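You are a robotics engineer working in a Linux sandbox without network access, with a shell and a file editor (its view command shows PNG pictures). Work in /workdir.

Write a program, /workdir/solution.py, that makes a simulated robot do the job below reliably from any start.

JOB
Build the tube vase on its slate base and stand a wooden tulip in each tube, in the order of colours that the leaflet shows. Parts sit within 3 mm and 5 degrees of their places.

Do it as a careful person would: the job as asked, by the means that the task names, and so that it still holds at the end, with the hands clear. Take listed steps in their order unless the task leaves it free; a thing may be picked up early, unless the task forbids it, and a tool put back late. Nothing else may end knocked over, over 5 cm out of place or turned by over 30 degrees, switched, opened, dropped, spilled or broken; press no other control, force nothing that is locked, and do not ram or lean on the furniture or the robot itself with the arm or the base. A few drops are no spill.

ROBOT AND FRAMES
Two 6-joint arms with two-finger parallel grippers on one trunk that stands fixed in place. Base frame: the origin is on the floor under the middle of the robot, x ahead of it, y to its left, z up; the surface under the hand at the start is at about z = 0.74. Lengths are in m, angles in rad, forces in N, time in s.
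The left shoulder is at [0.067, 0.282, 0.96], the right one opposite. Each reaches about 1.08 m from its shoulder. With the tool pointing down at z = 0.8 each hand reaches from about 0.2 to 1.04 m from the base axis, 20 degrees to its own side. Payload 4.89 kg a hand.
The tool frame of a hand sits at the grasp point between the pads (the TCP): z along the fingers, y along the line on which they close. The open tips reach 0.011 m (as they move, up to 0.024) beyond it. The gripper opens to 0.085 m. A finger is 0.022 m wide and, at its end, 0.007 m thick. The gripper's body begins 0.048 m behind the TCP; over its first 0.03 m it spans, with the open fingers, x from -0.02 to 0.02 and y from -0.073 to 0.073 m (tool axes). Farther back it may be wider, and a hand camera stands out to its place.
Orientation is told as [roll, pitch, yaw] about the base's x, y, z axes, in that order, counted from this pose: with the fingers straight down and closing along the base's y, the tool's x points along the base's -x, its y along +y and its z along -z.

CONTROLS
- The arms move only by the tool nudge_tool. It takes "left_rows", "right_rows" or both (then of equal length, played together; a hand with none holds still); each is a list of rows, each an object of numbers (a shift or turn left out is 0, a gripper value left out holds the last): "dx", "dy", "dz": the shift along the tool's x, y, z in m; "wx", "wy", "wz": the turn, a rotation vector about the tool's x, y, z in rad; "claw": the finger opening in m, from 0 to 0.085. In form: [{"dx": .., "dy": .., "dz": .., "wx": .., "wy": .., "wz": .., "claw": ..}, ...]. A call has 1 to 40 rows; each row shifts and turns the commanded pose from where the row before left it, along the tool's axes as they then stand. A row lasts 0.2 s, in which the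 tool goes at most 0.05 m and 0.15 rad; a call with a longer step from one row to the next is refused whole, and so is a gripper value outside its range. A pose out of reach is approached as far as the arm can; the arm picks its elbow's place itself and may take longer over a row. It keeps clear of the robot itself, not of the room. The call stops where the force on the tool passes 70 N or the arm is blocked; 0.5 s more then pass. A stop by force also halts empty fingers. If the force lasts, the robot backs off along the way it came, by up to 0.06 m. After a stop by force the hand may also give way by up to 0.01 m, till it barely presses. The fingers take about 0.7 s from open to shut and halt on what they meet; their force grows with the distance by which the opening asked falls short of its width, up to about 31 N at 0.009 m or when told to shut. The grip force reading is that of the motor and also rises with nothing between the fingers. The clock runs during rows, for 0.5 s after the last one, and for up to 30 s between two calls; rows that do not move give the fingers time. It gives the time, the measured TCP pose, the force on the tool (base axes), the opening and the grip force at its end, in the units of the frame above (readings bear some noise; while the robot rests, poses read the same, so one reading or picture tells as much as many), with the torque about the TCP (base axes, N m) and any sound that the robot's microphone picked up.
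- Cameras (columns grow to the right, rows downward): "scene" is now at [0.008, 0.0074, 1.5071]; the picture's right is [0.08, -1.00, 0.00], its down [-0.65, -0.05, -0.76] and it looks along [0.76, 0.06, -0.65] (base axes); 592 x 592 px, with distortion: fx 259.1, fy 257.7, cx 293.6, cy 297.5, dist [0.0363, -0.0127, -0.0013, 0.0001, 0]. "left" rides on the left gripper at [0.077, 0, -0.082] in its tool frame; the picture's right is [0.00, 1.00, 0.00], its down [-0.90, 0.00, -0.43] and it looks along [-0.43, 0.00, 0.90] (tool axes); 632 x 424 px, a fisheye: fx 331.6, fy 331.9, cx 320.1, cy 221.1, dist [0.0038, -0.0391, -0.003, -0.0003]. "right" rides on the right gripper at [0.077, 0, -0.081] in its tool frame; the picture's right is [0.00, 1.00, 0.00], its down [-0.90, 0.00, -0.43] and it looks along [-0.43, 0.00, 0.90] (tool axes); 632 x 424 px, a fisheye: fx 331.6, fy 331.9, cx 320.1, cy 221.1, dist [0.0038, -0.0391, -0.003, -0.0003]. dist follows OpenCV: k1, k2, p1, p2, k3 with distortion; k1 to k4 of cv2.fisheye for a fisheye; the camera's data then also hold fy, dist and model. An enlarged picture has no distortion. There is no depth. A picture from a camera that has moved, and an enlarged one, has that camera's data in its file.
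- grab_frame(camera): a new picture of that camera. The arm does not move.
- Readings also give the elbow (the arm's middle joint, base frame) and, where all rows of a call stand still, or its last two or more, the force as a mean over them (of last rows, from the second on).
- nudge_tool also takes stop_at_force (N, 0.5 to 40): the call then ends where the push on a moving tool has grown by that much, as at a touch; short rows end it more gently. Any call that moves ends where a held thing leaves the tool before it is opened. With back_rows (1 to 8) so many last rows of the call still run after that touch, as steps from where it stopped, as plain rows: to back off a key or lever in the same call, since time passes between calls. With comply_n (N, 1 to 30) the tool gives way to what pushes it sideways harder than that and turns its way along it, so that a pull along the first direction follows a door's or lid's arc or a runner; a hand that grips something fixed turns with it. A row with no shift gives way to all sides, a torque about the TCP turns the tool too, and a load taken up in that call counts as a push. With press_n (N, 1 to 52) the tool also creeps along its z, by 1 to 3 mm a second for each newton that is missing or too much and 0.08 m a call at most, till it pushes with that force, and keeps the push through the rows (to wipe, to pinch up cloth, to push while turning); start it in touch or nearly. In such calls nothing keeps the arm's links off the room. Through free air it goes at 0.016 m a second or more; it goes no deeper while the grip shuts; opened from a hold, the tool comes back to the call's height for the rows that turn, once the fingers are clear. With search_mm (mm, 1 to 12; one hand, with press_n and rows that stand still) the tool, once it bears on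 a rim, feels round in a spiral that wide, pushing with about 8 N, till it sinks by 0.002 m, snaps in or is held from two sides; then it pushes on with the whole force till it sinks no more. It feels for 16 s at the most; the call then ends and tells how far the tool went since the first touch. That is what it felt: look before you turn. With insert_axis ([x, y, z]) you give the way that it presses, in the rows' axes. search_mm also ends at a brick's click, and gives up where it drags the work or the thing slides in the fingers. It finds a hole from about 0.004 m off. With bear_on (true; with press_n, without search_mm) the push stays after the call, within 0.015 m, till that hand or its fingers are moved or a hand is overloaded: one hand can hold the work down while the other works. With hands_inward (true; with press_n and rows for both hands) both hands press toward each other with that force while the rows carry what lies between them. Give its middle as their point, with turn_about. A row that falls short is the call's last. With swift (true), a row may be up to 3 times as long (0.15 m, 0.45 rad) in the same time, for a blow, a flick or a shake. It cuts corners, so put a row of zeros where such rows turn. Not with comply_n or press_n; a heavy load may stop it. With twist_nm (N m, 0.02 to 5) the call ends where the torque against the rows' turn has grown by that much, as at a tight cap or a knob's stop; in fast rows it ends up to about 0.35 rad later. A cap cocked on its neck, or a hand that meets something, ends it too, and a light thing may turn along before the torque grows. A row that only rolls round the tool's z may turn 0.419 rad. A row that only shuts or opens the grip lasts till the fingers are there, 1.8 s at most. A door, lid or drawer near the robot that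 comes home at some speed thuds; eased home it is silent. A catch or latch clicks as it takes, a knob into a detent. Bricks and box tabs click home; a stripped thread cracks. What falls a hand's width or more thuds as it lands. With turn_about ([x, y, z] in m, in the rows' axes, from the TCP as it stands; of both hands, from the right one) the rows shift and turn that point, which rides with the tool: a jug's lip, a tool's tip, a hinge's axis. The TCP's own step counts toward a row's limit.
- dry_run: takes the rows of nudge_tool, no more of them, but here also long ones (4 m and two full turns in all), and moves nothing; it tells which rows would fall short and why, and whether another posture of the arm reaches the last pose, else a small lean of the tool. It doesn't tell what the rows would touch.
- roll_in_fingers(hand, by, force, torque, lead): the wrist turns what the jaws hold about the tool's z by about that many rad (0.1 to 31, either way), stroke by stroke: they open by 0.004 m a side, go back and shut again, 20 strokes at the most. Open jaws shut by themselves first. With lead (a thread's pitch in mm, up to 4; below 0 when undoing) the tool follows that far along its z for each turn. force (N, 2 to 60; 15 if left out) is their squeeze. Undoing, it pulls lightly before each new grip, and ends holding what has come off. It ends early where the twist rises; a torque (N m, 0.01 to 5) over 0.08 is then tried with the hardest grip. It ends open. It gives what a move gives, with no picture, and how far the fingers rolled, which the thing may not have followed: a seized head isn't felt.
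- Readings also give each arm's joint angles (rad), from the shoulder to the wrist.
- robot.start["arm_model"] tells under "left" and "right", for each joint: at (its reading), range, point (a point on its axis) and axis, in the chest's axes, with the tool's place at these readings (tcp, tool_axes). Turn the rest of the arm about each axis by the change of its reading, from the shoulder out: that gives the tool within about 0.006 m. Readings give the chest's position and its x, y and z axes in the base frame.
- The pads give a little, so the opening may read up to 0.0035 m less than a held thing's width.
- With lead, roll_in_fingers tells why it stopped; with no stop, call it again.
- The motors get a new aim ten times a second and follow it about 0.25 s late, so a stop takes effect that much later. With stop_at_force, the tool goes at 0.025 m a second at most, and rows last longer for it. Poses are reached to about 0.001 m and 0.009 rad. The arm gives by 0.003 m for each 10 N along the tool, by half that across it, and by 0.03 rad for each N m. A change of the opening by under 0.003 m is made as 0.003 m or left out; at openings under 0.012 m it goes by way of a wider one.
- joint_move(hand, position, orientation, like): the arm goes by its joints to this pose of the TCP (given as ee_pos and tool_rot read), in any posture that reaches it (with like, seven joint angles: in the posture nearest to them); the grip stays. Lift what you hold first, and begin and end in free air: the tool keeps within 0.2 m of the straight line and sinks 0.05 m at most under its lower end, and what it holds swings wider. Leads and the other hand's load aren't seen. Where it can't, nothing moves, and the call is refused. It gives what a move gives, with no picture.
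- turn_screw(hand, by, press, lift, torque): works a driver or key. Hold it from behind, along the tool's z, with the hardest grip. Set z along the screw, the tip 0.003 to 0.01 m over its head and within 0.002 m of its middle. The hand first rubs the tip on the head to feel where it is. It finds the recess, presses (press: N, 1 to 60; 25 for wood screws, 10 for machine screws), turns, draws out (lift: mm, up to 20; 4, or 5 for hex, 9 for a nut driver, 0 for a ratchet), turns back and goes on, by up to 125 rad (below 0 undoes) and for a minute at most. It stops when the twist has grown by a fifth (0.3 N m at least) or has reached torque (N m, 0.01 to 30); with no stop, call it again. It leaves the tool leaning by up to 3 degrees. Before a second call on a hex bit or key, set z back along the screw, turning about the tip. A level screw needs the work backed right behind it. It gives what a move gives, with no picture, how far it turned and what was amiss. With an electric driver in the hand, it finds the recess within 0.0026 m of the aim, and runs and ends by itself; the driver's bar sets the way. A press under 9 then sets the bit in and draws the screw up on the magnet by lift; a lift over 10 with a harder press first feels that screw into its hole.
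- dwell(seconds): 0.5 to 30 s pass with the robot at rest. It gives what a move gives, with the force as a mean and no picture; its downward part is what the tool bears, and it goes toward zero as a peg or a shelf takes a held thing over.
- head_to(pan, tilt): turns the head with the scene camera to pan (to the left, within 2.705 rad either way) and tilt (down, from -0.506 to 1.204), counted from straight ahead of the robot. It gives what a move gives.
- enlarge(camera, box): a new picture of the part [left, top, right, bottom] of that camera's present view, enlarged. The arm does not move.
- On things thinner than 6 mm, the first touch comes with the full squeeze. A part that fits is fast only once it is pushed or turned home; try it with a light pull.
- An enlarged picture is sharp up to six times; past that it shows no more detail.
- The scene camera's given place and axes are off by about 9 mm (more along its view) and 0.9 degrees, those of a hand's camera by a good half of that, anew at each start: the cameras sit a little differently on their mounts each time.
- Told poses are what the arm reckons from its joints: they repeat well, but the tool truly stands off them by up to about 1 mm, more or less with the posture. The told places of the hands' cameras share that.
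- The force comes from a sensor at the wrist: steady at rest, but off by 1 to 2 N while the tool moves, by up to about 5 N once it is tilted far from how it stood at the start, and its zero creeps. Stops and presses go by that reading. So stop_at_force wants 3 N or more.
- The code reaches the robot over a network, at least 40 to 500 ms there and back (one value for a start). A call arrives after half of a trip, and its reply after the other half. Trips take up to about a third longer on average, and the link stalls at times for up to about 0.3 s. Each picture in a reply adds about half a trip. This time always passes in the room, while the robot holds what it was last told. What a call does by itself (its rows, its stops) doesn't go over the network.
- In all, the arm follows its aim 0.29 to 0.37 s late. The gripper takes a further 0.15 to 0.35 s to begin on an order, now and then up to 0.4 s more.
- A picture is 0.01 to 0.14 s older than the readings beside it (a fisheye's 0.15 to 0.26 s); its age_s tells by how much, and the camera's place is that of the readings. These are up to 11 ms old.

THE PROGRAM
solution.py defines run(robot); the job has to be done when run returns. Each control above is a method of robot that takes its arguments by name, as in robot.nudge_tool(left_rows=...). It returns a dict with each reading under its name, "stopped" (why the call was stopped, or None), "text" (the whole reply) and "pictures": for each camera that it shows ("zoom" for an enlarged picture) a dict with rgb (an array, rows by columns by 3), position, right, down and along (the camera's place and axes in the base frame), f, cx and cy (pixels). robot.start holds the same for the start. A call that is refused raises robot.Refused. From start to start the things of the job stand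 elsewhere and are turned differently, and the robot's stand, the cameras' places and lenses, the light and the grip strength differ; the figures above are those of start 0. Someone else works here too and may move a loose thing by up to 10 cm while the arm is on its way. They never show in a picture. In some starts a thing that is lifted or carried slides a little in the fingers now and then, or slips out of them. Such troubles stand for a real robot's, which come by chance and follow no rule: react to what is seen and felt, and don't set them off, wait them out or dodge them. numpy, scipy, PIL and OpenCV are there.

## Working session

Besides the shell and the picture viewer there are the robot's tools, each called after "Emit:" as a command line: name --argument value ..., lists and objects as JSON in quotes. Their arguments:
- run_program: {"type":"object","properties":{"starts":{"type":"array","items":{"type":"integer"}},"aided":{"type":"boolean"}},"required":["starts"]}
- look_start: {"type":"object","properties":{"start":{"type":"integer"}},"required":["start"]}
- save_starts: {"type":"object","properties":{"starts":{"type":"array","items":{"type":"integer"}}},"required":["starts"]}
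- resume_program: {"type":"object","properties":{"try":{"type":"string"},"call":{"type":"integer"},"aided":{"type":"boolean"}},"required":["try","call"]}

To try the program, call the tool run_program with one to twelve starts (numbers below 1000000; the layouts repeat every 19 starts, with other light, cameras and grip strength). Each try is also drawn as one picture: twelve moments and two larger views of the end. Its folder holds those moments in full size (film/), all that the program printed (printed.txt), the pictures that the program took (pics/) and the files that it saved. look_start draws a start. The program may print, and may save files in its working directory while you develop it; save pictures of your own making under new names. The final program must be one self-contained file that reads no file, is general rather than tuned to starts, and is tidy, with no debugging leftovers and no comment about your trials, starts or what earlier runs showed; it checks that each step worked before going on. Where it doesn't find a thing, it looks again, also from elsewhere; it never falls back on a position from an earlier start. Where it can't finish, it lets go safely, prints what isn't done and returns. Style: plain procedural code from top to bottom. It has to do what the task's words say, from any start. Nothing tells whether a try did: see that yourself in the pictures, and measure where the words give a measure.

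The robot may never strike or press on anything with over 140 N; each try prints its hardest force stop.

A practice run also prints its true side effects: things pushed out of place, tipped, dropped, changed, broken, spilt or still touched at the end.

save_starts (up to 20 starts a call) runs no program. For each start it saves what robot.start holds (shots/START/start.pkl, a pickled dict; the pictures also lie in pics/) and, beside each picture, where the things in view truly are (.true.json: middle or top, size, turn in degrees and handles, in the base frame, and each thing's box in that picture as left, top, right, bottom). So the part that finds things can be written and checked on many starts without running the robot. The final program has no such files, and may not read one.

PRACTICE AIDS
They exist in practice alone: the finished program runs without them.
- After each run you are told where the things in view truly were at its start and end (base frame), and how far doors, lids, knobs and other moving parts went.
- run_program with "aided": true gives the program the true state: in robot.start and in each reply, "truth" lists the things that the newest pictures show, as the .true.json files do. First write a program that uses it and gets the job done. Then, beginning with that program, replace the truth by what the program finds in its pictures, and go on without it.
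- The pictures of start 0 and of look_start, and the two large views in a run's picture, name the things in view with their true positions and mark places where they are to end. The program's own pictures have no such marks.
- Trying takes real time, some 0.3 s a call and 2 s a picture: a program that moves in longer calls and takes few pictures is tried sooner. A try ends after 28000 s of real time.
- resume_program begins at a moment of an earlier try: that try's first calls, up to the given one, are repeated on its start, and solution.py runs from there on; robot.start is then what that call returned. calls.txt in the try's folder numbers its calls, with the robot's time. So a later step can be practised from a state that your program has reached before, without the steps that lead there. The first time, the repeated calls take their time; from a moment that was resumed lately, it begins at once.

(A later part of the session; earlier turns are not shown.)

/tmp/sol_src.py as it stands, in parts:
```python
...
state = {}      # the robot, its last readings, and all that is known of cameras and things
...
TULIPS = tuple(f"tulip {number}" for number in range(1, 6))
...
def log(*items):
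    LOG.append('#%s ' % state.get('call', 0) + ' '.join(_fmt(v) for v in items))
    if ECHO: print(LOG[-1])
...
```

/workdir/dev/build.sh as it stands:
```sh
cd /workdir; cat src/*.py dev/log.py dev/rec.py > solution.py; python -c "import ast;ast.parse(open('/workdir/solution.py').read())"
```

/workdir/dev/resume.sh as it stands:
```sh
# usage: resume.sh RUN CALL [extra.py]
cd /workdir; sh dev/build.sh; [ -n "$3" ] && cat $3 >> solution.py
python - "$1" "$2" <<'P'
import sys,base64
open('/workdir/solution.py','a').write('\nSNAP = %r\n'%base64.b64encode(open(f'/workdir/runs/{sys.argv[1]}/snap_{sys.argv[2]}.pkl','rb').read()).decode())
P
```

```bash
cd /workdir; cat src/57_seek.py src/58_stock.py
```

```text
# ---------------------------------------------------------------------------------------------
# Seeking a part that has been moved or has fallen
# ---------------------------------------------------------------------------------------------

SLENDER = ("upright", "tube", "tulip")      # the parts that are long along their own z


# What pictures show at the least of a thing that is really there: the agreement of the edges at its low end,
# along its middle and at its high end, and its tint.
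EVIDENCE = {"upright": (0.06, 0.13, 0.03, 0), "tube": (0.02, 0.035, 0.02, 0.14), "tulip": (-0.1, 0.06, 0.04, 0.16),
            "slate": (0.07, 0.07, 0.07, 0), "vase": (0.05, 0.04, 0.05, 0)}


def long_axis(kind):
    return 2 if kind in SLENDER else 1


def tints_of(picture, kind, pose, cover):
    """How green a tube, or a tulip's stem, looks in this pose, at as many places as are in view."""
    if kind == "tulip":
        return list(stem_tints(picture, pose, pose[None], cover, 0.003)[0])
    score, share = glassiness(picture, pose[None], [])
    return [score[0] / max(share[0], 0.1)] * int(20 * share[0])


def is_there(pictures, kind, pose, cover):
    """True if the pictures show a thing in this pose. Its ends count for themselves, as the rest looks the same if it shifts."""
    ends, found = corners_of(kind, np.eye(4))[:, long_axis(kind)], [[], [], [], []]
    for picture in pictures:
        points, directions = visible_edges(picture, kind, pose, cover)
        if len(points) >= 10:
            sections = np.digitize((apply(inverse(pose), points)[:, long_axis(kind)] - ends.min()) / np.ptp(ends), (0.18, 0.8))
            for section, value in zip(sections, agreement(picture, points, directions, np.eye(4)[None], 0.001)[0]):
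                found[section].append(value)
        if kind in ("tube", "tulip"):
            found[3] += tints_of(picture, kind, pose, cover)
    margins = [np.mean(values) - least for values, least in zip(found, EVIDENCE.get(kind, (0.12,) * 4)) if len(values) >= 15]
    log('   there', kind, min(margins, default=-1), [round(np.mean(v), 2) if v else 0 for v in found], [len(v) for v in found])
    return len(margins) > 0 and min(margins) > 0


def middle_of(kind, pose):
    corners = corners_of(kind, np.eye(4))
    return apply(pose, (corners.min(axis=0) + corners.max(axis=0)) / 2)


def rests_of(kind, every=None):
    """The ways in which a part can rest on a level top, with its middle over the origin: all that look
    different, or else one for every so many degrees."""
    standing, fallen = np.eye(4), turn(x=np.pi / 2)
    ways = {"upright": ((standing, 180, 8), (fallen, 360, 5)), "tube": ((standing, 1, 1), (fallen, 180, 5)),
            "tulip": ((turn(x=1.515), 360, 3),)}.get(kind, ((standing, 180, 2.5),))
    return [turn(z=np.radians(yaw - 90)) @ shift(*-middle_of(kind, axes)[:2], -corners_of(kind, axes)[:, 2].min()) @ axes
            for axes, span, step in ways for yaw in (np.arange(0, 360, every) if every else np.arange(0, span, step))]


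def unexplained(picture):
    """A copy of the picture in which the edges of the known things do not count."""
    weight = np.ones(picture["image"].shape[:2], np.float32)
    for name in state["things"]:
        if pose_of(name) is not None and name != "rest":
            points, _ = visible_edges(picture, kind_of(name), pose_of(name), all_but(name))
            distances = np.linalg.norm(points - camera_pose(picture)[:3, 3], axis=1)
            for pixel, distance in zip(to_pixels(picture, points), distances):
                cv2.circle(weight, np.round(pixel).astype(int), int(np.ceil(0.0022 * picture["f"] / distance)), 0, -1)
    return {**{key: value for key, value in picture.items() if isinstance(key, str)}, "weight": weight}


def resemblance(picture, kind, guess, poses, tolerance, cover=()):
    """The likeness of the edges, and for a tube also that of its tint."""
    scores = likeness(picture, kind, guess, poses, tolerance, cover)
    if kind == "tube":
        scores += 0.25 * glassiness(picture, poses, [pose_of(name) for name in TUBES if pose_of(name) is not None])[0]
    return scores


def best_of(kind, scored, count):
    """The best few of these (score, pose) pairs that are not nearly the same."""
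    kept = []
    for _, pose in sorted(scored, key=lambda pair: -pair[0]):
        if all(np.linalg.norm(middle_of(kind, pose) - middle_of(kind, other)) > 0.015 or abs(pose[:3, 2] @ other[:3, 2]) < 0.95 for other in kept):
            kept.append(pose)
    return kept[:count]


def leads_in(picture, kind, place, radius):
    """The likeliest resting poses of a part round a place, going by this picture alone."""
    scored, bare = [], {**picture, "cover": []}
    for rest in rests_of(kind):
        guess = shift(*place) @ rest
        poses = poses_round(kind, guess, shift(*place), (radius, radius, 0, 0, 0, 0), 0.003)
        scores = resemblance(bare, kind, guess, poses, 0.003)
        scored.append((scores.max(), poses[scores.argmax()]))
    return best_of(kind, scored, 3)


def fit_freely(pictures, kind, pose):
    """Fits a pose that may be a little off in any way. Gives how like the part it looks, and the pose."""
    cover, pivot = all_but(), pose @ shift(*middle_of(kind, np.eye(4)))
    spin = 0.0 if "profile" in SHAPES[kind] else 1.0
    ranges = (0.003, 0.003, 0.005, 0.04, 0.04, 0.2 * spin) if kind in SLENDER else (0.003, 0.005, 0.003, 0.02, 0.1, 0.02)
    pose = search(pictures, kind, pose, pivot, ranges, 0.0015, cover)
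    pose, _, _ = refine(pictures, kind, pose, pivot, np.array([0.005, 0.005, 0.005, 0.05, 0.05, 0.1 * spin]), cover)
    return np.mean([resemblance(picture, kind, pose, pose[None], 0.001, cover)[0] for picture in pictures]), pose


def follow_lead(pictures, eye, kind, lead):
    """Settles a lead by all pictures: the part may lie higher, and lean, in ways that look the same from that eye."""
    ray = unit(eye - middle_of(kind, lead))
    lead, across = shift(*0.02 * ray) @ lead, unit(np.cross(ray, lead[:3, long_axis(kind)]))
    pivot = shift(*middle_of(kind, lead))
    pivot[:3, :3] = np.c_[np.cross(across, ray), across, ray]
    ranges = (0.011, 0.005, 0.045, 0.0 if "profile" in SHAPES[kind] else 0.2, 0.6 if kind in SLENDER else 0.25, 0.05)
    return fit_freely(pictures, kind, search(pictures, kind, lead, pivot, ranges, 0.003, all_but()))


def follow_drop(pictures, kind, last):
    """Looks for a part that has come nearly straight down from where it was last."""
    drop = max(0.0, corners_of(kind, last)[:, 2].min() - state["table"])
    guess = shift(z=-drop / 2) @ last
    ranges = (0.01, 0.01, drop / 2 + 0.005, 0.15, 0.15, 0.0)
    return fit_freely(pictures, kind, search(pictures, kind, guess, shift(*middle_of(kind, guess)), ranges, 0.003, all_but()))


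def free_hand_for(place):
    """The empty hand whose shoulder is nearer to a place."""
    return min(HANDS, key=lambda hand: (state["held"][hand] is not None, np.linalg.norm(state["shoulder"][hand] - place)))


def turned_over(kind, pose):
    middle = middle_of(kind, np.eye(4))
    return pose @ shift(*middle) @ turn(x=np.pi) @ shift(*-middle)


def examine(kind, pose, last):
    """Looks at a supposed part from near by and from several sides. Gives its pose, or None if it is not there."""
    middle, hand = middle_of(kind, pose), free_hand_for(pose[:3, 3])
    pictures = close_ups(kind, pose, ("scene", OTHER[hand]), 0.025)
    for lean in (0.1, 0.55):
        view(hand, middle, 0.28, -SIDE[hand] * np.pi / 2, lean)
        pictures += close_ups(kind, pose, [hand], 0.025)
    park(hand)
    score, pose = fit_freely([unexplained(picture) for picture in pictures], kind, pose)
    if kind == "tube" and pose[2, 2] < 0.7:
        ends = [fit_freely(pictures[2:], kind, end) for end in (pose, turned_over(kind, pose))]
        log('ends', [(end[0], apart(end[1], last)) for end in ends])
        pose = max(ends, key=lambda end: end[0] - 0.2 * apart(end[1], last))[1]
    pose, _, _ = refine(pictures, kind, pose, pose, np.array([0.001, 0.001, 0.001, 0.005, 0.005, 0.005]), all_but())
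    log('examined', kind, middle_of(kind, pose), pose[:3, 2], score, truth_error(kind, pose))
    return pose if score > 0.1 and is_there(pictures, kind, pose, all_but()) else None


def seek(kind, last):
    """The pose of a lost part, sought round where it was last and then farther off. None if it is nowhere."""
    for ahead, aside in ((0, 0), (0, 0), (-1, 0), (1, 0), (0, -1), (0, 1), (-1, -1), (-1, 1), (1, -1), (1, 1)):
        x, y, _ = middle_of(kind, last) + (0.2 * ahead, 0.26 * aside, 0)
        place = np.array([np.clip(x, 0.6, 1.0), np.clip(y, -0.55, 0.42), state["table"] + 0.01])
        hand, region = free_hand_for(place), patch(place, 0.2, 0.2, 0.1)
        pictures = [photograph(camera, region) for camera in ("scene", OTHER[hand])]
        view(hand, place, 0.42, lean=0.2)
        pictures = [unexplained(picture) for picture in (*pictures, photograph(hand, region))]
        park(hand)
        scored = [follow_drop(pictures, kind, last)]
        scored += [follow_lead(pictures, camera_pose(picture)[:3, 3], kind, lead)
                   for picture in pictures for lead in leads_in(picture, kind, place, 0.16)]
        log('leads', kind, [(round(score, 2), truth_error(kind, pose)) for score, pose in sorted(scored, key=lambda pair: -pair[0])])
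        for pose in best_of(kind, [pair for pair in scored if pair[0] > 0.12], 2):
            pose = examine(kind, pose, last)
            if pose is not None:
                return pose
    return None
# ---------------------------------------------------------------------------------------------
# Taking stock
# ---------------------------------------------------------------------------------------------

UPRIGHTS = ("first upright", "second upright")
TUBES = tuple(f"tube {number}" for number in range(1, 6))
TULIPS = tuple(f"tulip {number}" for number in range(1, 6))


def set_slate(pose):
    """Notes where the slate is, and with it all that has been built on it."""
    note("slate", "slate", pose)
    for name, place in state["places"].items():
        note(name, kind_of(name), pose @ place)
    built = [(kind_of(name), place) for name, place in state["places"].items() if kind_of(name) not in ("tube", "tulip")]
    built.append(("slate", np.eye(4)))
    SHAPES["vase"] = {
        "edges": np.vstack([np.c_[apply(place, SHAPES[kind]["edges"][:, :3]), SHAPES[kind]["edges"][:, 3:] @ place[:3, :3].T]
                            for kind, place in built]),
        "boxes": np.vstack([SHAPES[kind]["boxes"] + np.r_[place[:3, 3], 0, 0, 0, 0] for kind, place in built])}


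def set_backdrop():
    """Keeps the arms out of the space behind the farthest part, where other things stand and overhang."""
    tubes = [corners_of("tube", pose_of(name))[:, 0].max() for name in TUBES if pose_of(name) is not None]
    state["far bound"] = max(state["far bound"], pose_of("slate")[0, 3] + 0.13, *tubes)
    state["backdrop"] = [(shift(state["far bound"] + room + 0.2, -0.3, state["table"] + height), np.array([0.2, 0.8, half]), 0)
                         for room, height, half in ((0.028, 0.12, 0.12), (0.0, 0.285, 0.045))]


def level_frame(pose, height):
    """A level frame at this height along a part's z, with its x along the part if that lies."""
    lies = abs(pose[2, 2]) < 0.5
    return shift(*apply(pose, (0, 0, height))) @ turn(z=np.arctan2(pose[1, 2], pose[0, 2]) if lies else yaw_of(pose))


def spot(cameras, name, reach):
    """Looks at a thing from where these cameras are. True if it is within `reach` of where it was thought to be."""
    kind, guess = "vase" if name == "slate" else kind_of(name), pose_of(name)
    cover = all_but(name, *state["places"]) if kind == "vase" else all_but(name)
    pictures = close_ups(kind, guess, cameras, reach + 0.005)
    pivot = level_frame(guess, 0.1 if kind == "tulip" else 0.0)
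    turning = 0.0 if kind == "tube" and guess[2, 2] > 0.7 else 1.0
    pose = search(pictures, kind, guess, pivot, (reach, reach, 0, 0, 0, turning * 4 * reach), 0.001, cover)
    pose, _, _ = refine(pictures, kind, pose, pivot, np.array([0.005, 0.005, 0.0001, 0.0002, 0.0002, 0.05 * turning]), cover)
    log('spot', name, twist_of(inverse(pivot) @ pose @ inverse(guess) @ pivot) * 1000, truth_error(kind, pose))
    if not (is_there(pictures, kind, pose, cover) or kind == "vase" and is_there(pictures, name, pose, all_but(name))):
        return False
    if kind == "vase":
        set_slate(pose)
    else:
        note(name, kind, pose)
    return True


def find_again(name):
    """Seeks a thing whose place is not known, with the hands high enough to pass over it."""
    kind = "vase" if name == "slate" else kind_of(name)
    state["keep over"] = 0.28 if kind == "vase" else 0.16
    pose = seek(kind, state["last seen"][name])
    state["keep over"] = 0.0
    if pose is None:
        raise Impasse(f"the {name} cannot be found")
    if kind == "vase":
        set_slate(shift(*pose[:2, 3], state["table"]) @ turn(z=(yaw_of(pose) + np.pi / 2) % np.pi - np.pi / 2))
    else:
        note(name, kind, pose)
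    if kind == "tulip":
        state["colours"][name] = flower_colour(close_ups(kind, pose, ("scene", "left")), pose)


def find_lost():
    for name in state["things"]:
        if pose_of(name) is None:
            find_again(name)


def check_vase():
    """Looks whether the vase still stands where it did, and finds it again if not."""
    if pose_of("slate") is not None and not spot(CAMERAS, "slate", 0.004):
        lose("slate", "slate", pose_of("slate"))
        for name in state["places"]:
            note(name, kind_of(name), None)
    if pose_of("slate") is None:
        find_again("slate")


def take_stock():
    """Looks whether each loose thing still is where it was, and finds those again that are not."""
    for name in ("wide rail", "narrow rail", *UPRIGHTS, *TUBES, *TULIPS):
        if name not in state["places"] and pose_of(name) is not None and not spot(CAMERAS, name, 0.004):
            lose(name, kind_of(name), pose_of(name))
    find_lost()
    set_backdrop()


def calibrate_cameras():
    """Gives True if the pictures of each hand's camera agree with each other once it is calibrated."""
    slate, block = pose_of("slate")[:3, 3], pose_of("block")[:3, 3]
    pictures = [photograph("scene", patch(slate - (0.1, 0, 0), 0.2, 0.2, 0.03)),
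                photograph("scene", patch((slate + block) / 2, 0.2, 0.33, 0.03))]
    for hand in HANDS:
        pictures += calibration_views(hand)
        park(hand)
        pictures.append(photograph(hand, np.vstack([corners_of(name, pose_of(name), 0.02) for name in FLAT])))
    for rough in (True, False, False):
        sightings = [sighting for picture in pictures for sighting in sightings_in(picture, rough)]
        agreed = calibrate(sightings)
    log('calibration', len(agreed), agreed.sum(), state["table"], [twist_of(state["correction"][h]) for h in HANDS])
    cameras = [sighting[0]["camera"] for good, sighting in zip(agreed, sightings) if good]
    return all(cameras.count(hand) >= 6 for hand in HANDS)


def survey_uprights():
    for name, (x, y) in zip(UPRIGHTS, BLOCK_SLOTS):
        guess = pose_of("block") @ shift(x, y, BLOCK_HEIGHT)
        lose(name, "upright", guess)
        note(name, "upright", find_upright(close_ups("upright", guess, ("scene", "right")), name, guess, 0.006))


def survey_tubes():
    """Finds the tubes from the lookouts, and any that are missing with the right hand at other places."""
    middle, poses = pose_of("block")[:3, 3] + (0.02, 0.1, 0), []
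    region = patch(middle, 0.28, 0.3, TUBE_LENGTH)
    for heading in (None, 0.0, 1.2, -0.6):
        if heading is not None:
            view("right", middle, 0.5, heading, 0.8, heading)
        poses += find_tubes([photograph(camera, region) for camera in CAMERAS], middle, 0.38, 5 - len(poses), poses)
        if len(poses) == 5:
            break
    park("right")
    for name, pose in itertools.zip_longest(TUBES, poses):
        lose(name, "tube", shift(*middle))
        note(name, "tube", pose)


def survey_tulips():
    """Finds the tulips and the rest on which they lie, if need be with the left hand right over them."""
    middle = pose_of("slate")[:3, 3] + (-0.08, 0.32, 0.029)
    for distance in (None, 0.4):
        if distance is not None:
            view("left", middle, distance)
        pictures = [photograph(camera, patch(middle, 0.21, 0.21, 0.02)) for camera in ("scene", "left")]
        poses = find_tulips(pictures, middle, 0.27, middle[2])[:5]
        if len(poses) == 5:
            break
    park("left")
    if len(poses) < 3:
        raise Impasse("the tulips cannot be found")
    middle = np.mean([middle_of("tulip", pose) for pose in poses], axis=0)
    heading = np.median([np.arctan2(pose[1, 2], pose[0, 2]) for pose in poses])
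    note("rest", "rest", shift(*middle[:2], state["table"]) @ turn(z=heading))
    state["left bound"] = max(state["left bound"], middle[1] + 0.26)
    for name, pose in itertools.zip_longest(TULIPS, poses):
        lose(name, "tulip", poses[0])
        if pose is not None:
            note(name, "tulip", pose)
            state["colours"][name] = flower_colour(pictures, pose)


def read_leaflet():
    """Finds the leaflet and reads the order of the colours, by the scene camera and else by a hand's."""
    foot = pose_of("slate")[:3, 3] + (0.13, 0.2, 0)
    for camera in CAMERAS:
        if camera != "scene":
            view(camera, foot + (0.06, 0, 0.12), 0.5, lean=0.9)
        leaflet = find_leaflet(photograph(camera, patch(foot + (0.06, 0, 0), 0.1, 0.3, 0.28)), foot)
        state["wanted"] = None if leaflet is None else read_strip(camera, leaflet)
        if camera != "scene":
            park(camera)
        if state["wanted"] is not None:
            return note("leaflet", "leaflet", leaflet)
    raise Impasse("the order of the colours cannot be read from the leaflet")


def survey():
    for hand in HANDS:
        park(hand)
    turn_head(0.0, 0.65)
    for _ in range(3):
        state["things"].clear()
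        find_flat_parts()
        if calibrate_cameras():
            break
    else:
        raise Impasse("the cameras' pictures do not agree with each other")
    set_slate(pose_of("slate"))
    state["near bound"] = min(corners_of(name, pose_of(name))[:, 0].min() for name in FLAT)
    read_leaflet()
    survey_uprights()
    survey_tubes()
    survey_tulips()
    find_lost()
    set_backdrop()
    state["keep over"] = 0.0
```

```bash
cd /workdir; cat > /tmp/x3.py <<'E'

_b=build
def build():
    loose=[n for n in TULIPS if n not in state['places']]
    state['colours'][loose[0]]=np.array(state['colours'][loose[0]])*0+np.mean(state['colours'][loose[0]])
    log('corrupt',loose, [state['colours'][n] for n in TULIPS])
    _b()
    log('final colours',[state['colours'][n] for n in TULIPS])
E
sh dev/resume.sh 023_start107 457 /tmp/x3.py; cat dev/rec.py; grep -n "snapshot" runs/023_start107/log.txt
```

```text
# ---- development recorder ----
import pickle, time, traceback
_inner_run = run
class _Recorder:
    def __init__(self, robot):
        self._r = robot; self.start = robot.start; self.Refused = robot.Refused
        self.log = [('start', None, self._slim(robot.start))]
    def _slim(self, r):
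        r = dict(r)
        r['pictures'] = {k: {a: (cv2.imencode('.png', b, [16, 1])[1] if a == 'rgb' else b) for a, b in v.items()} for k, v in r.get('pictures', {}).items()}
        return r
    def __getattr__(self, name):
        def call(**kw):
            r = getattr(self._r, name)(**kw)
            self.log.append((name, kw, self._slim(r)))
            n = len(self.log) - 1
            if n > 1500: raise RuntimeError('too many calls')
            if r.get('truth'): state['truth'] = r['truth']
            extra = [l for l in r['text'].split('\n') if name in ('nudge_tool', 'dwell') and not l.startswith(('time_s', 'left_', 'right_', 'chest', 'head pan', 'stops so', 'left joints', 'right joints'))]
            extra = [l.replace('the force on the tool changed by as much as was asked; the commanded pose now lies on the row\'s line, as far along as the tool got', 'force') for l in extra]
            if extra: LOG.append('   #%d t=%.0f ' % (n, r.get('time_s', 0)) + ' | '.join(extra)[:400])
            state['call'] = n
            return r
        return call
def run(robot):
    rec = _Recorder(robot)
    try:
        _inner_run(rec)
    except Exception:
        LOG.append(traceback.format_exc()); print('CRASH', traceback.format_exc().strip().split('\n')[-1])
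    open('log.txt', 'w').write('\n'.join(LOG) + '\n')
    pickle.dump({k: state.get(k) for k in ('correction', 'things', 'table', 'mount', 'places', 'held', 'backdrop', 'left bound', 'keep over', 'colours', 'wanted')}, open('state.pkl', 'wb'))
    pickle.dump(rec.log, open('rec.pkl', 'wb'))
21:#64 snapshot
48:#102 snapshot
75:#141 snapshot
102:#180 snapshot
129:#219 snapshot
157:#259 snapshot
185:#299 snapshot
213:#339 snapshot
241:#379 snapshot
268:#418 snapshot
296:#457 snapshot
325:#499 snapshot
354:#541 snapshot
385:#588 snapshot
414:#628 snapshot
443:#670 snapshot
```

Emit:
resume_program --try "023_start107" --call 457 --aided true

```text
start 107: the program ran to its end; ended at 1527 s after 321 calls; force stops 0; side effects: none; picture: runs/032_start107/film.png
truly, at the start (base frame, m): slate base middle [0.805, 0.008, 0.752], turned -93.0 degrees; oak upright middle [0.733, -0.255, 0.822], turned -90.0 degrees; oak upright middle [0.733, -0.335, 0.822], turned -90.0 degrees; wide rail middle [0.577, -0.002, 0.746], turned -95.0 degrees; narrow rail middle [0.684, -0.012, 0.746], turned -78.0 degrees; glass tube middle [0.622, -0.236, 0.809], turned 9.0 degrees; wooden tulip middle [0.75, 0.314, 0.77], turned -90.0 degrees; glass tube middle [0.923, -0.242, 0.809], turned 168.0 degrees; wooden tulip middle [0.75, 0.214, 0.77], turned -90.0 degrees; glass tube middle [0.586, -0.338, 0.809], turned 139.0 degrees; wooden tulip middle [0.751, 0.414, 0.77], turned -90.0 degrees; glass tube middle [0.568, -0.206, 0.809], turned 137.0 degrees; wooden tulip middle [0.75, 0.264, 0.77], turned -90.0 degrees; glass tube middle [0.897, -0.389, 0.809], turned 103.0 degrees; wooden tulip middle [0.75, 0.364, 0.77], turned -90.0 degrees; tube block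 middle [0.765, -0.315, 0.756], turned -90.0 degrees
truly, at the end (base frame, m): slate base middle [0.805, 0.008, 0.752], turned -93.0 degrees; oak upright middle [0.798, -0.125, 0.814], turned -93.0 degrees; oak upright middle [0.812, 0.142, 0.814], turned -93.0 degrees; wide rail middle [0.805, 0.009, 0.806], turned -93.0 degrees; narrow rail middle [0.805, 0.009, 0.866], turned -93.0 degrees; glass tube middle [0.805, 0.009, 0.827], turned 82.0 degrees; wooden tulip middle [0.808, 0.1, 0.886], turned -108.0 degrees; glass tube middle [0.807, 0.056, 0.827], turned -150.0 degrees; wooden tulip middle [0.804, 0.053, 0.886], turned -67.0 degrees; glass tube middle [0.8, -0.087, 0.827], turned 120.0 degrees; wooden tulip middle [0.807, 0.013, 0.886], turned -94.0 degrees; glass tube middle [0.803, -0.039, 0.827], turned -151.0 degrees; wooden tulip middle [0.802, -0.036, 0.886], turned -94.0 degrees; glass tube middle [0.81, 0.104, 0.827], turned 159.0 degrees; wooden tulip middle [0.8, -0.083, 0.886], turned -96.0 degrees; dipping dish middle [0.676, -0.516, 0.756], turned 180.0 degrees
Trouble: the tulips' colours, as seen so far, are not those of the leaflet.
```

```bash
cd /workdir; cut -c1-220 runs/032_start107/log.txt | grep -v "there " | head -90; tail -2 runs/032_start107/log.txt | cut -c1-400
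```

```text
#1 corrupt (tulip 1 tulip 2 tulip 3 tulip 4 tulip 5) [[93.75 93.75 93.75] [101.5 32.03 4.925] [150 153.4 144.9] [21.46 5.604 35.37] [80.28 10.77 11.06]]
#1 snapshot
#1 colours [0 0 0 0.7779 0]
#1 TROUBLE the tulips' colours, as seen so far, are not those of the leaflet
#8 spot slate [-0.0589 -0.2878 0.0626 0.0155 0.0233 -1.835] E(0.5 0.8 -0.3 tilt 0)
#11 seated tube 4 [-0.1447 0.1237 0.0773] 0.1709 E(0.1 0.3 -0.2 tilt 0)
#14 seated tube 1 [-0.1788 -0.4387 0.1216] 0.2464 E(-0.1 0.5 -0.2 tilt 0)
#17 seated tube 2 [-0.3478 0.2487 -0.308] 0.06975 E(0.2 0.2 -0.6 tilt 0)
#20 seated tube 5 [-0.6493 -0.2992 0.4903] 0.1698 E(0.6 0.6 0.2 tilt 0)
#23 seated tube 3 [-0.5268 -0.0094 0.0587] 0.5436 E(1.0 0.7 -0.2 tilt 0)
#26 seated tulip 2 [-4.733 18.25 0.2623] 5.067 E(47.4 -293.5 115.0 tilt 90)
#29 seated tulip 2 [13.59 -4.23 -7.234] 7.262 E(54.4 -247.6 107.0 tilt 90)
#32 seated tulip 4 [-6.638 1.026 3.659] 6.079 E(61.6 -207.5 118.2 tilt 90)
#35 seated tulip 3 [-6.898 -7.022 6.885] 7.963 E(63.8 -152.5 120.9 tilt 90)
#38 seated tulip 1 [-13.11 -16.27 -7.715] 7.986 E(59.5 -113.0 106.3 tilt 90)
#43 leads tulip ((0.35 E(-1.2 0.8 -1.6 tilt 90)) (0.35 E(-0.9 1.1 -1.9 tilt 90)) (0.35 E(-1.0 1.1 -1.9 tilt 90)) (0.35 E(-1.0 1.1 -1.9 tilt 90)) (0.34 E(-1.1 0.5 1.4 tilt 90)) (0.32 E(-1.0 -0.3 1.0 tilt 90)) (0.25 E(-43.
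#49 examined tulip [0.7494 0.2141 0.7695] [1 -0.0098 -0.0016] 0.297 E(-0.6 0.1 -0.5 tilt 90)
#56 leads tulip ((0.36 E(-0.8 1.0 0.9 tilt 90)) (0.36 E(-0.8 0.9 0.7 tilt 90)) (0.33 E(-0.8 0.5 1.3 tilt 90)) (0.31 E(-0.8 -0.1 1.0 tilt 90)) (0.23 E(-44.1 0.4 0.1 tilt 90)) (0.22 E(-47.1 -0.2 0.8 tilt 90)) (0.22 E(-46.8
#62 examined tulip [0.7492 0.2642 0.771] [0.9999 -0.0082 0.013] 0.3084 E(-0.8 0.2 1.0 tilt 90)
#69 leads tulip ((0.32 E(-0.7 0.3 1.4 tilt 90)) (0.32 E(-0.7 0.9 0.2 tilt 90)) (0.31 E(-1.0 0.6 0.8 tilt 90)) (0.2 E(-49.0 2.9 -3.9 tilt 90)) (0.17 E(-62.2 -7.0 17.7 tilt 90)) (0.17 E(-43.9 -0.1 2.7 tilt 90)) (0.02 E(-69
#73 examined tulip [0.75 0.3652 0.7689] [1 -0.0022 -0.0044] 0.2822 E(0.0 1.2 -1.1 tilt 90)
#78 leads tulip ((0.32 E(0.6 1.5 -1.0 tilt 90)) (0.31 E(-0.6 1.1 -0.7 tilt 90)) (0.29 E(1.2 0.0 4.0 tilt 90)) (0.2 E(-24.4 -0.0 2.7 tilt 90)) (0.2 E(5.5 1.2 9.7 tilt 90)) (0.19 E(-65.3 2.4 -1.0 tilt 90)) (0.19 E(-66.1 1.
#82 examined tulip [0.7497 0.4149 0.7697] [1 -0.0037 -0.0045] 0.298 E(-1.3 0.9 -0.3 tilt 90)
#89 leads tulip ((0.33 E(-0.3 1.7 -1.5 tilt 90)) (0.32 E(-0.8 0.3 1.4 tilt 90)) (0.32 E(-0.7 1.7 -0.9 tilt 90)) (0.31 E(-0.2 1.7 -2.2 tilt 90)) (0.28 E(-3.3 -0.6 4.4 tilt 90)) (0.21 E(-47.5 1.9 -1.2 tilt 90)) (0.18 E(-65
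#95 examined tulip [0.7492 0.3144 0.7707] [0.9999 -0.0054 0.0133] 0.2819 E(-0.8 0.4 0.7 tilt 90)
#97 snapshot
#97 colours [0 0 0 0 0]
#97 plan 0.7074 (tulip 3 left) ([0.0135 0.2252 0] -0.0008016)
#99 spot tulip 3 [-0.8335 -0.6022 0.0064 0 -0.001 -3.165] E(-0.8 0.5 -1.1 tilt 90)
#104 spot tulip 3 [0.1657 -0.213 0.0051 -0 -0.0011 -0.3349] E(-0.6 0.3 -1.1 tilt 90)
#106 down [-0.5191 0.25 0.099] False
#107 gap 0.0077 28.9 [0.6 0.1 0.9]
#111 hold tulip 3 [-0.093 0.1619 0.9691 0.005 3.083 -0.9514] [1.205 1.048] E(-0.4 0.7 -1.1 tilt 90) E(-0.5 0.8 -0.1 tilt 90)
#111 place 0.54 ([-0.423 -1.285 0] -0.3168)
#115 hold tulip 3 [-1.387 -0.5445 1.302 0.5565 27.2 -0.0114] [0.9038 0.7942] E(1.3 1.1 -0.8 tilt 2) E(-0.4 1.1 0.5 tilt 2)
#116 watch 1.308 [0.7595 -0.2617 1.052] ([0.7833 -0.6216 0] 1.107e-17)
#119   side [-0.6015 0.0977 -1.226] 0.2971
#119 hold tulip 3 [2.062 0.1188 2.513 0.6824 20.26 -0.0109] [0.725 0.6305] E(-0.7 1.1 1.1 tilt 1) E(1.2 0.6 3.6 tilt 1)
#121 vase [-0.3108 0.4675 0.0147 0.0316 0.0002 2.463] E(-0.1 1.3 -0.3 tilt 0)
#123   side [-0.0181 0.0234 -0.6241] 0.4712
#123 hold tulip 3 [0.5919 -0.2423 -0.4259 -0.6532 -9.809 -0.0069] [0.7274 0.6325] E(0.8 0.8 3.4 tilt 1) E(1.4 0.3 3.0 tilt 1)
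#128 lowered [0.2466 0.5946] [0.7113 -0.4619 4.299] [-1.3 1.2 -0.9] False
#130   side [-0.0505 -0.0713 0.0839] 0.7633
#130 hold tulip 3 [-1.237 0.1413 -2.015 0.1634 2.639 -0.0009] [0.6334 0.5508] E(1.1 -0.1 2.9 tilt 0) E(-0.1 0.4 0.8 tilt 0)
#130 misfit 1.124 -0.4476 0.001708
#135 seated tulip 3 [4.95 -2.821 2.117] 4.038 E(1.8 1.7 1.0 tilt 4)
#135 snapshot
#135 colours [0 0 0 0]
#135 plan 0.6473 (tulip 2 left) ([0.0019 0.2078 0] -0.008145)
#138 spot tulip 2 [-0.5038 0.0765 -0.0015 -0 -0.0007 -5.247] E(-1.3 0.2 1.0 tilt 90)
#143 spot tulip 2 [-2.523 -0.1267 0.0023 -0 -0.0011 3.439] E(-3.8 0.2 1.0 tilt 90)
#148 down [0.1916 0.6621 -0.0655] False
#149 gap 0.0077 28.7 [0.7 -0.4 1]
#153 hold tulip 2 [3.252 0.1022 -1.421 0.0012 20.44 -0.2434] [1.084 0.9401] E(-3.6 0.5 1.2 tilt 90) E(-0.3 0.5 -0.0 tilt 90)
#153 place 0.6015 ([-0.4248 -1.303 0] -0.3149)
#157 hold tulip 2 [-0.9919 0.0332 0.6005 1.21 -11.12 0.0025] [0.8614 0.7491] E(0.8 1.1 -0.1 tilt 0) E(-0.1 1.4 0.6 tilt 0)
#158 watch 1.245 [0.7625 -0.2124 1.055] ([0.7833 -0.6216 0] 1.107e-17)
#161   side [0.2696 -0.1232 -1.077] 0.2573
#161 hold tulip 2 [1.956 -0.3717 2.289 0.3284 8.825 -0.0113] [0.6005 0.5222] E(-0.1 1.2 0.4 tilt 0) E(1.6 0.3 2.7 tilt 0)
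#163 vase [0.008 -0.1615 -0.0329 -0.0113 -0.0357 0.3241] E(-0.1 1.1 -0.3 tilt 0)
#165   side [-0.14 -0.2315 -0.1089] 0.4926
#165 hold tulip 2 [-0.1975 0.0296 -0.708 0.0132 0.9731 0.0011] [0.656 0.5704] E(1.9 0.3 3.0 tilt 0) E(1.7 0.4 2.3 tilt 0)
#170 lowered [0.6108 -0.5884] [1.75 -0.0651 6.831] [-1.5 0.9 -0.4] False
#172   side [0.2278 0.1899 -0.1835] 0.7493
#172 hold tulip 2 [-2 -0.1412 -2.567 -0.0624 -11.76 -0.0044] [0.441 0.3835] E(2.0 0.6 1.9 tilt 1) E(0.1 1.1 -0.7 tilt 1)
#172 misfit 1.421 -0.134 0.01816
#177 seated tulip 2 [5.825 -7.293 2.032] 5.499 E(0.9 0.5 0.7 tilt 4)
#177 snapshot
#177 colours [0 0 0]
#177 plan 1.379 (tulip 4 left) ([0.1465 0.2255 0] 0.01238)
#178 astray 0.003309 0.004603
#179 astray 0.003336 0.01133
#180 spot tulip 4 [0.1893 0.1742 0.0048 0 -0.0013 4.148] E(-1.1 1.2 -0.3 tilt 90)
#185 spot tulip 4 [-1.007 -0.6259 0.0058 -0 -0.0021 -5.279] E(-2.1 0.5 -0.3 tilt 90)
#190 down [0.3413 0.3322 0.2326] False
#191 gap 0.008 29 [0.6 0.1 1]
#195 hold tulip 4 [1.207 -0.2007 -1.278 -0.0038 11.16 -0.0531] [1.157 1.006] E(-1.8 0.5 0.2 tilt 90) E(-0.6 0.3 -0.9 tilt 90)
#195 place 0.5911 ([-0.4211 -1.291 0] -0.3136)
#199 hold tulip 4 [-3.029 0.287 2.009 0.7621 -16.85 0.0102] [0.978 0.8555] E(1.6 0.2 -0.7 tilt 1) E(-1.1 1.3 1.3 tilt 1)
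#200 watch 1.237 [0.7662 -0.1633 1.057] ([0.7833 -0.6216 0] 1.107e-17)
#203   side [0.5374 0.013 -1.429] 0.3057
#203 hold tulip 4 [2.502 -0.0731 1.52 0.4486 7.813 -0.0002] [0.5966 0.5188] E(-1.5 0.8 1.8 tilt 0) E(0.8 0.0 3.4 tilt 0)
#204 astray 0.003636 0.005935
#205 vase [0.1222 -0.2156 -0.0413 -0.0188 -0.0318 0.6504] E(0.0 0.9 -0.3 tilt 0)
#207   side [-0.1748 0.0448 -0.0781] 0.5213
#207 hold tulip 4 [0.5469 0.0425 -0.939 -0.1659 -2.928 0.0004] [0.5731 0.4983] E(1.0 -0.2 3.5 tilt 1) E(1.5 -0.3 2.6 tilt 1)
#212 lowered [-0.3694 -0.0098] [1.173 -0.6516 6.673] [-2.1 1.1 -0.6] False
#214   side [0.4458 0.0863 -0.4769] 0.7275
#214 hold tulip 4 [-1.672 0.2445 -2.245 -0.0918 4.051 -0.0006] [0.5064 0.4403] E(1.6 -0.1 2.6 tilt 0) E(0.1 0.6 0.3 tilt 0)
#214 misfit 2.942 -0.621 0.00895
#321    there tulip 0.1569 [0 0.22 0.27 0.96] [0 86 140 62]
#321 final colours [[146.3 116.9 21.42] [176.8 182.3 180] [138.2 47.9 7.679] [50.86 20.72 80.48] [116.7 7.122 4.206]]
```

View /workdir/runs/032_start107/film.png

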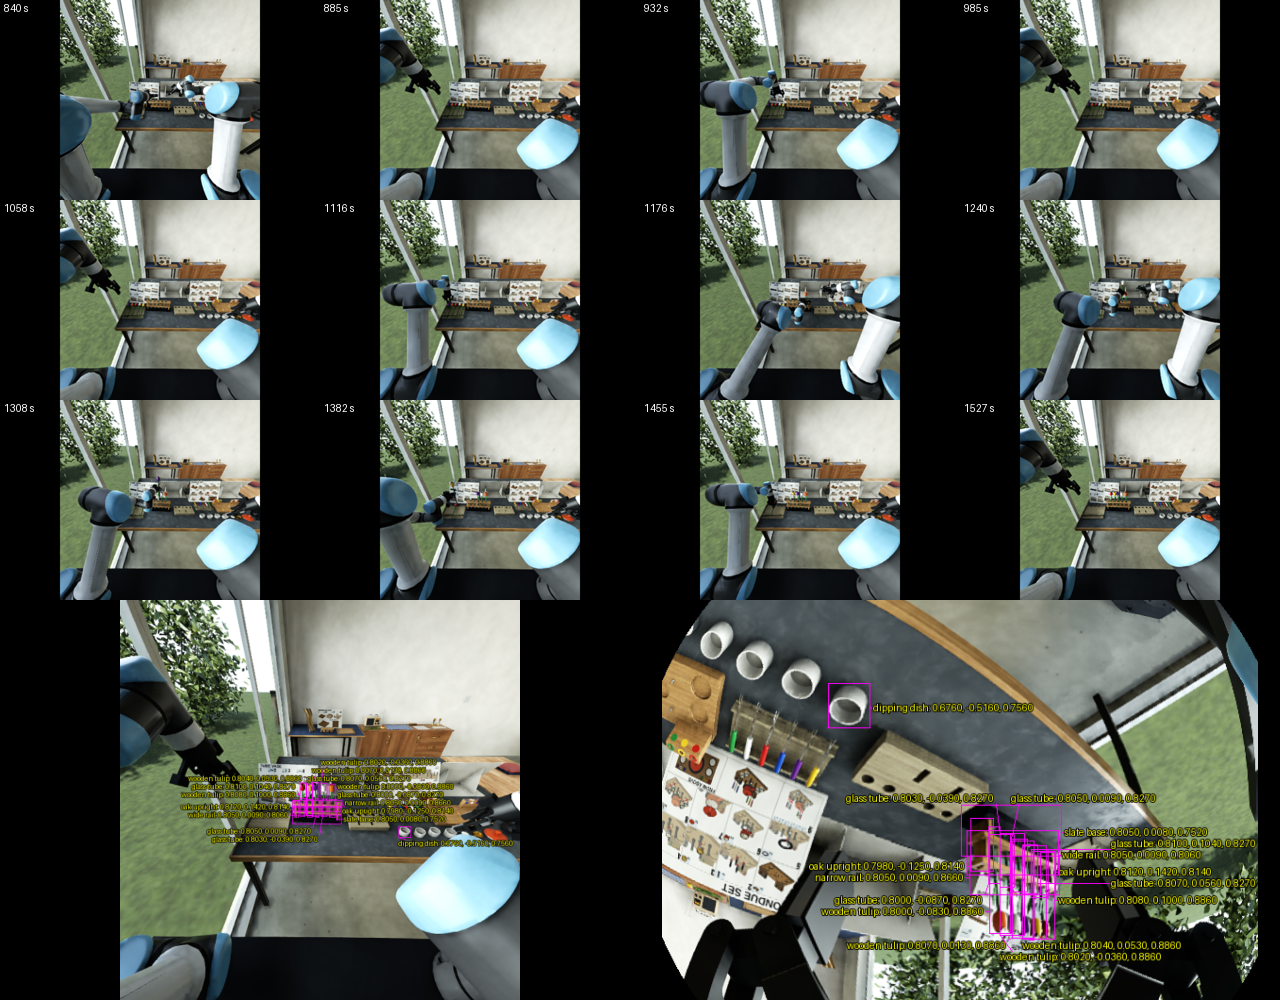

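View /workdir/start0/pics/000_left.png

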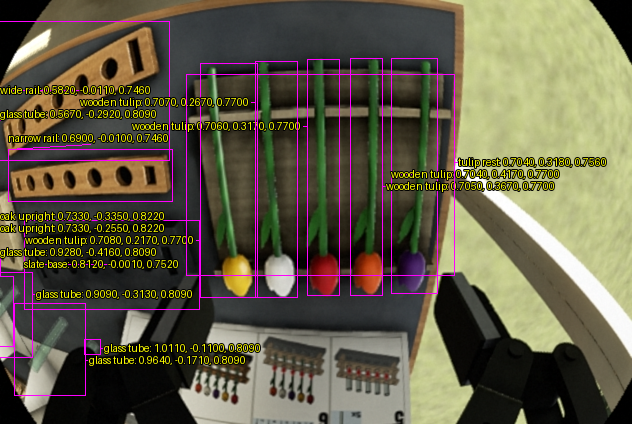

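```bash
cd /workdir; cat src/20_shapes.py; ls start0/pics; cat start0/pics/000_left.json | head -c 1500
```

```text
# ---------------------------------------------------------------------------------------------
# The parts of the kit
#
# "edges" holds points on a part's edges with their directions. "boxes" holds its bulk, each as
# middle, half sizes and the radius by which it is rounded in plan. A round part has a "profile"
# of (radius, z) pairs, because its outline depends on where it is seen from.
# ---------------------------------------------------------------------------------------------

HOLES = 0.048 * np.arange(2, -3, -1)        # along slate and rails, from left to right
SLOT = 0.134                                # from the middle to each slot
SLATE_HEIGHT, RAIL_HEIGHT, BLOCK_HEIGHT = 0.024, 0.012, 0.032
TENON, LOWER_STEP, UPPER_STEP, UPRIGHT_TOP = 0.013, 0.036, 0.096, 0.114
TUBE_RADIUS, BORE, TUBE_LENGTH, TUBE_FLOOR, SOCKET_DEPTH = 0.012, 0.01, 0.138, 0.003, 0.006
STEM_RADIUS, LEAF_FOOT, HEAD_RADIUS, HEAD_MIDDLE = 0.0035, 0.146, 0.0152, 0.224
HEAD = ((0.006, 0.2015), (0.0095, 0.204), (0.0122, 0.209), (0.0142, 0.216), (HEAD_RADIUS, HEAD_MIDDLE), (0.0145, 0.233), (0.013, 0.241))
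LEAFLET_LEAN, STRIP, DOT_PITCH = 0.5, (0.151, 0.064), 0.014


def line(start, end, spacing=0.003, trim=0.002):
    start, end = np.array(start, float), np.array(end, float)
    length = np.linalg.norm(end - start)
    along = np.linspace(trim, length - trim, max(2, int(length / spacing)))
    direction = np.tile((end - start) / length, (len(along), 1))
    return np.hstack([start + along[:, None] * direction, direction])


def ring(x, y, z, radius, count=24):
    cos, sin = np.cos(np.arange(count) * 2 * np.pi / count), np.sin(np.arange(count) * 2 * np.pi / count)
    return np.c_[x + radius * cos, y + radius * sin, np.full(count, z), -sin, cos, np.zeros(count)]


def oblong(x, y, z, width, length, spacing=0.003, trim=0.002):
    corners = [(x + a * width / 2, y + b * length / 2, z) for a, b in ((-1, -1), (1, -1), (1, 1), (-1, 1))]
    return np.vstack([line(corners[i - 1], corners[i], spacing, trim) for i in range(4)])


def plate_shape(width, length, height, marks):
    """A flat part, long along y, with its origin in the middle of its underside."""
    rims = [oblong(0, 0, z, width, length, 0.004, 0.004) for z in (0.0, height)]
    return {"edges": np.vstack(rims + marks), "height": height,
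            "boxes": np.array([[0, 0, height / 2, width / 2, length / 2, height / 2, 0]])}


def pierced_shape(width, length, height, slot_width):
    holes = [ring(0, y, height, 0.013) for y in HOLES]
    slots = [oblong(0, y, height, slot_width + 0.0015, 0.0135) for y in (-SLOT, SLOT)]
    return plate_shape(width, length, height, holes + slots)


def upright_shape():
    """The stepped board, wide along x, with its origin in the middle of its lowest shoulder."""
    edges, boxes = [], []
    for half, low, high, cut in ((0.019, -TENON, 0.0, 0.003), (0.029, 0.0, LOWER_STEP, 0.0),
                                 (0.019, LOWER_STEP, UPPER_STEP, 0.002), (0.010, UPPER_STEP, UPRIGHT_TOP, 0.003)):
        boxes.append([0, 0, (low + high) / 2, half, 0.006, (high - low) / 2, 0])
        bottom, top = (low + cut, high) if low < 0 else (low, high - cut)
        for x, y in itertools.product((-half, half), (-0.006, 0.006)):
            edges.append(line((x, y, bottom), (x, y, top), 0.002, 0.001))
    for inner, outer, z in ((0.0, 0.017, -TENON), (0.02, 0.029, 0.0), (0.02, 0.029, LOWER_STEP),
                            (0.011, 0.018, UPPER_STEP), (0.0, 0.0085, UPRIGHT_TOP)):
        half = 0.006 if 0 <= z <= LOWER_STEP else 0.005
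        for side in (-1, 1):
            edges.append(line((side * outer, -half, z), (side * outer, half, z), 0.0015, 0.001))
            edges += [line((side * inner, y, z), (side * outer, y, z), 0.0015, 0.001) for y in (-half, half)]
    return {"edges": np.vstack(edges), "boxes": np.array(boxes)}


def on_leaflet(right, up):
    """A place on the printed sheet, in the frame of the leaflet's foot."""
    return np.array([up * np.sin(LEAFLET_LEAN), -right, up * np.cos(LEAFLET_LEAN)])


def leaflet_shape():
    """The sheet's rim, the grid of its eight panels, and the strip that shows the vase from above."""
    ends = [((-0.21, up), (0.21, up)) for up in (0.0, 0.297)] + [((right, 0.0), (right, 0.297)) for right in (-0.21, 0.21)]
    ends += [((-0.2, up), (0.2, up)) for up in (0.139, 0.268)] + [((right, 0.008), (right, 0.268)) for right in (-0.1, 0.0, 0.1)]
    edges = [line(on_leaflet(*a), on_leaflet(*b), 0.008) for a, b in ends]
    strip = [on_leaflet(STRIP[0] + a * 0.0455, STRIP[1] + b * 0.013) for a, b in ((-1, -1), (1, -1), (1, 1), (-1, 1))]
    edges += [line(strip[i - 1], strip[i], 0.002) for i in range(4)]
    boxes = [[*on_leaflet(0, up) + (0.03, 0, 0), 0.042, 0.21, 0.019, 0] for up in np.arange(0.02, 0.29, 0.037)]
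    return {"edges": np.vstack(edges), "boxes": np.array(boxes), "clear": True}


BLOCK_HOLES = [(0.041, y) for y in HOLES]
BLOCK_SLOTS = [(-0.032, 0.06), (-0.032, -0.02)]

SHAPES = {
    "slate": pierced_shape(0.09, 0.312, SLATE_HEIGHT, 0.04),
    "wide rail": pierced_shape(0.056, 0.308, RAIL_HEIGHT, 0.038),
    "narrow rail": pierced_shape(0.042, 0.308, RAIL_HEIGHT, 0.02),
    "block": plate_shape(0.136, 0.24, BLOCK_HEIGHT, [ring(x, y, BLOCK_HEIGHT, 0.013) for x, y in BLOCK_HOLES]),
    "upright": upright_shape(),
    "leaflet": leaflet_shape(),
    "tube": {"edges": np.vstack([ring(0, 0, z, radius, 36) for radius, z in
                                 ((0.0113, 0.001), (BORE, TUBE_FLOOR), (BORE, TUBE_LENGTH), (TUBE_RADIUS, TUBE_LENGTH))]),
             "profile": [((TUBE_RADIUS, 0.003), (TUBE_RADIUS, TUBE_LENGTH), 0.005), ((BORE, 0.005), (BORE, TUBE_LENGTH), 0.012)],
             "boxes": np.array([[0, 0, TUBE_LENGTH / 2, 0, 0, TUBE_LENGTH / 2, TUBE_RADIUS]]), "clear": True},
    "tulip": {"edges": ring(0, 0, 0.0005, STEM_RADIUS - 0.0003, 16),
              "profile": [((STEM_RADIUS, 0.002), (STEM_RADIUS, 0.2), 0.004), *((low, high, 0.0012) for low, high in zip(HEAD, HEAD[1:]))],
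              "boxes": np.array([[0, 0, 0.1, 0, 0, 0.1, STEM_RADIUS], [0, 0, 0.225, 0, 0, 0.024, 0.016]])},
    "rest": {"boxes": np.array([[0, 0, 0.004, 0.112, 0.127, 0.004, 0], [-0.076, 0, 0.016, 0.005, 0.127, 0.016, 0],
                                [0.098, 0, 0.011, 0.005, 0.127, 0.011, 0]])},
}


000_left.json
000_left.png
000_right.json
000_right.png
000_scene.json
000_scene.png
{"position": [0.5933, 0.3174, 1.0768], "right": [0.0013, 1.0, 0.0011], "down": [0.9034, -0.0017, 0.4288], "along": [0.4288, 0.0004, -0.9034], "f": 331.6, "cx": 320.1, "cy": 221.1, "fy": 331.9, "dist": [0.0038, -0.0391, -0.003, -0.0003], "model": "fisheye", "age_s": 0.215}
```

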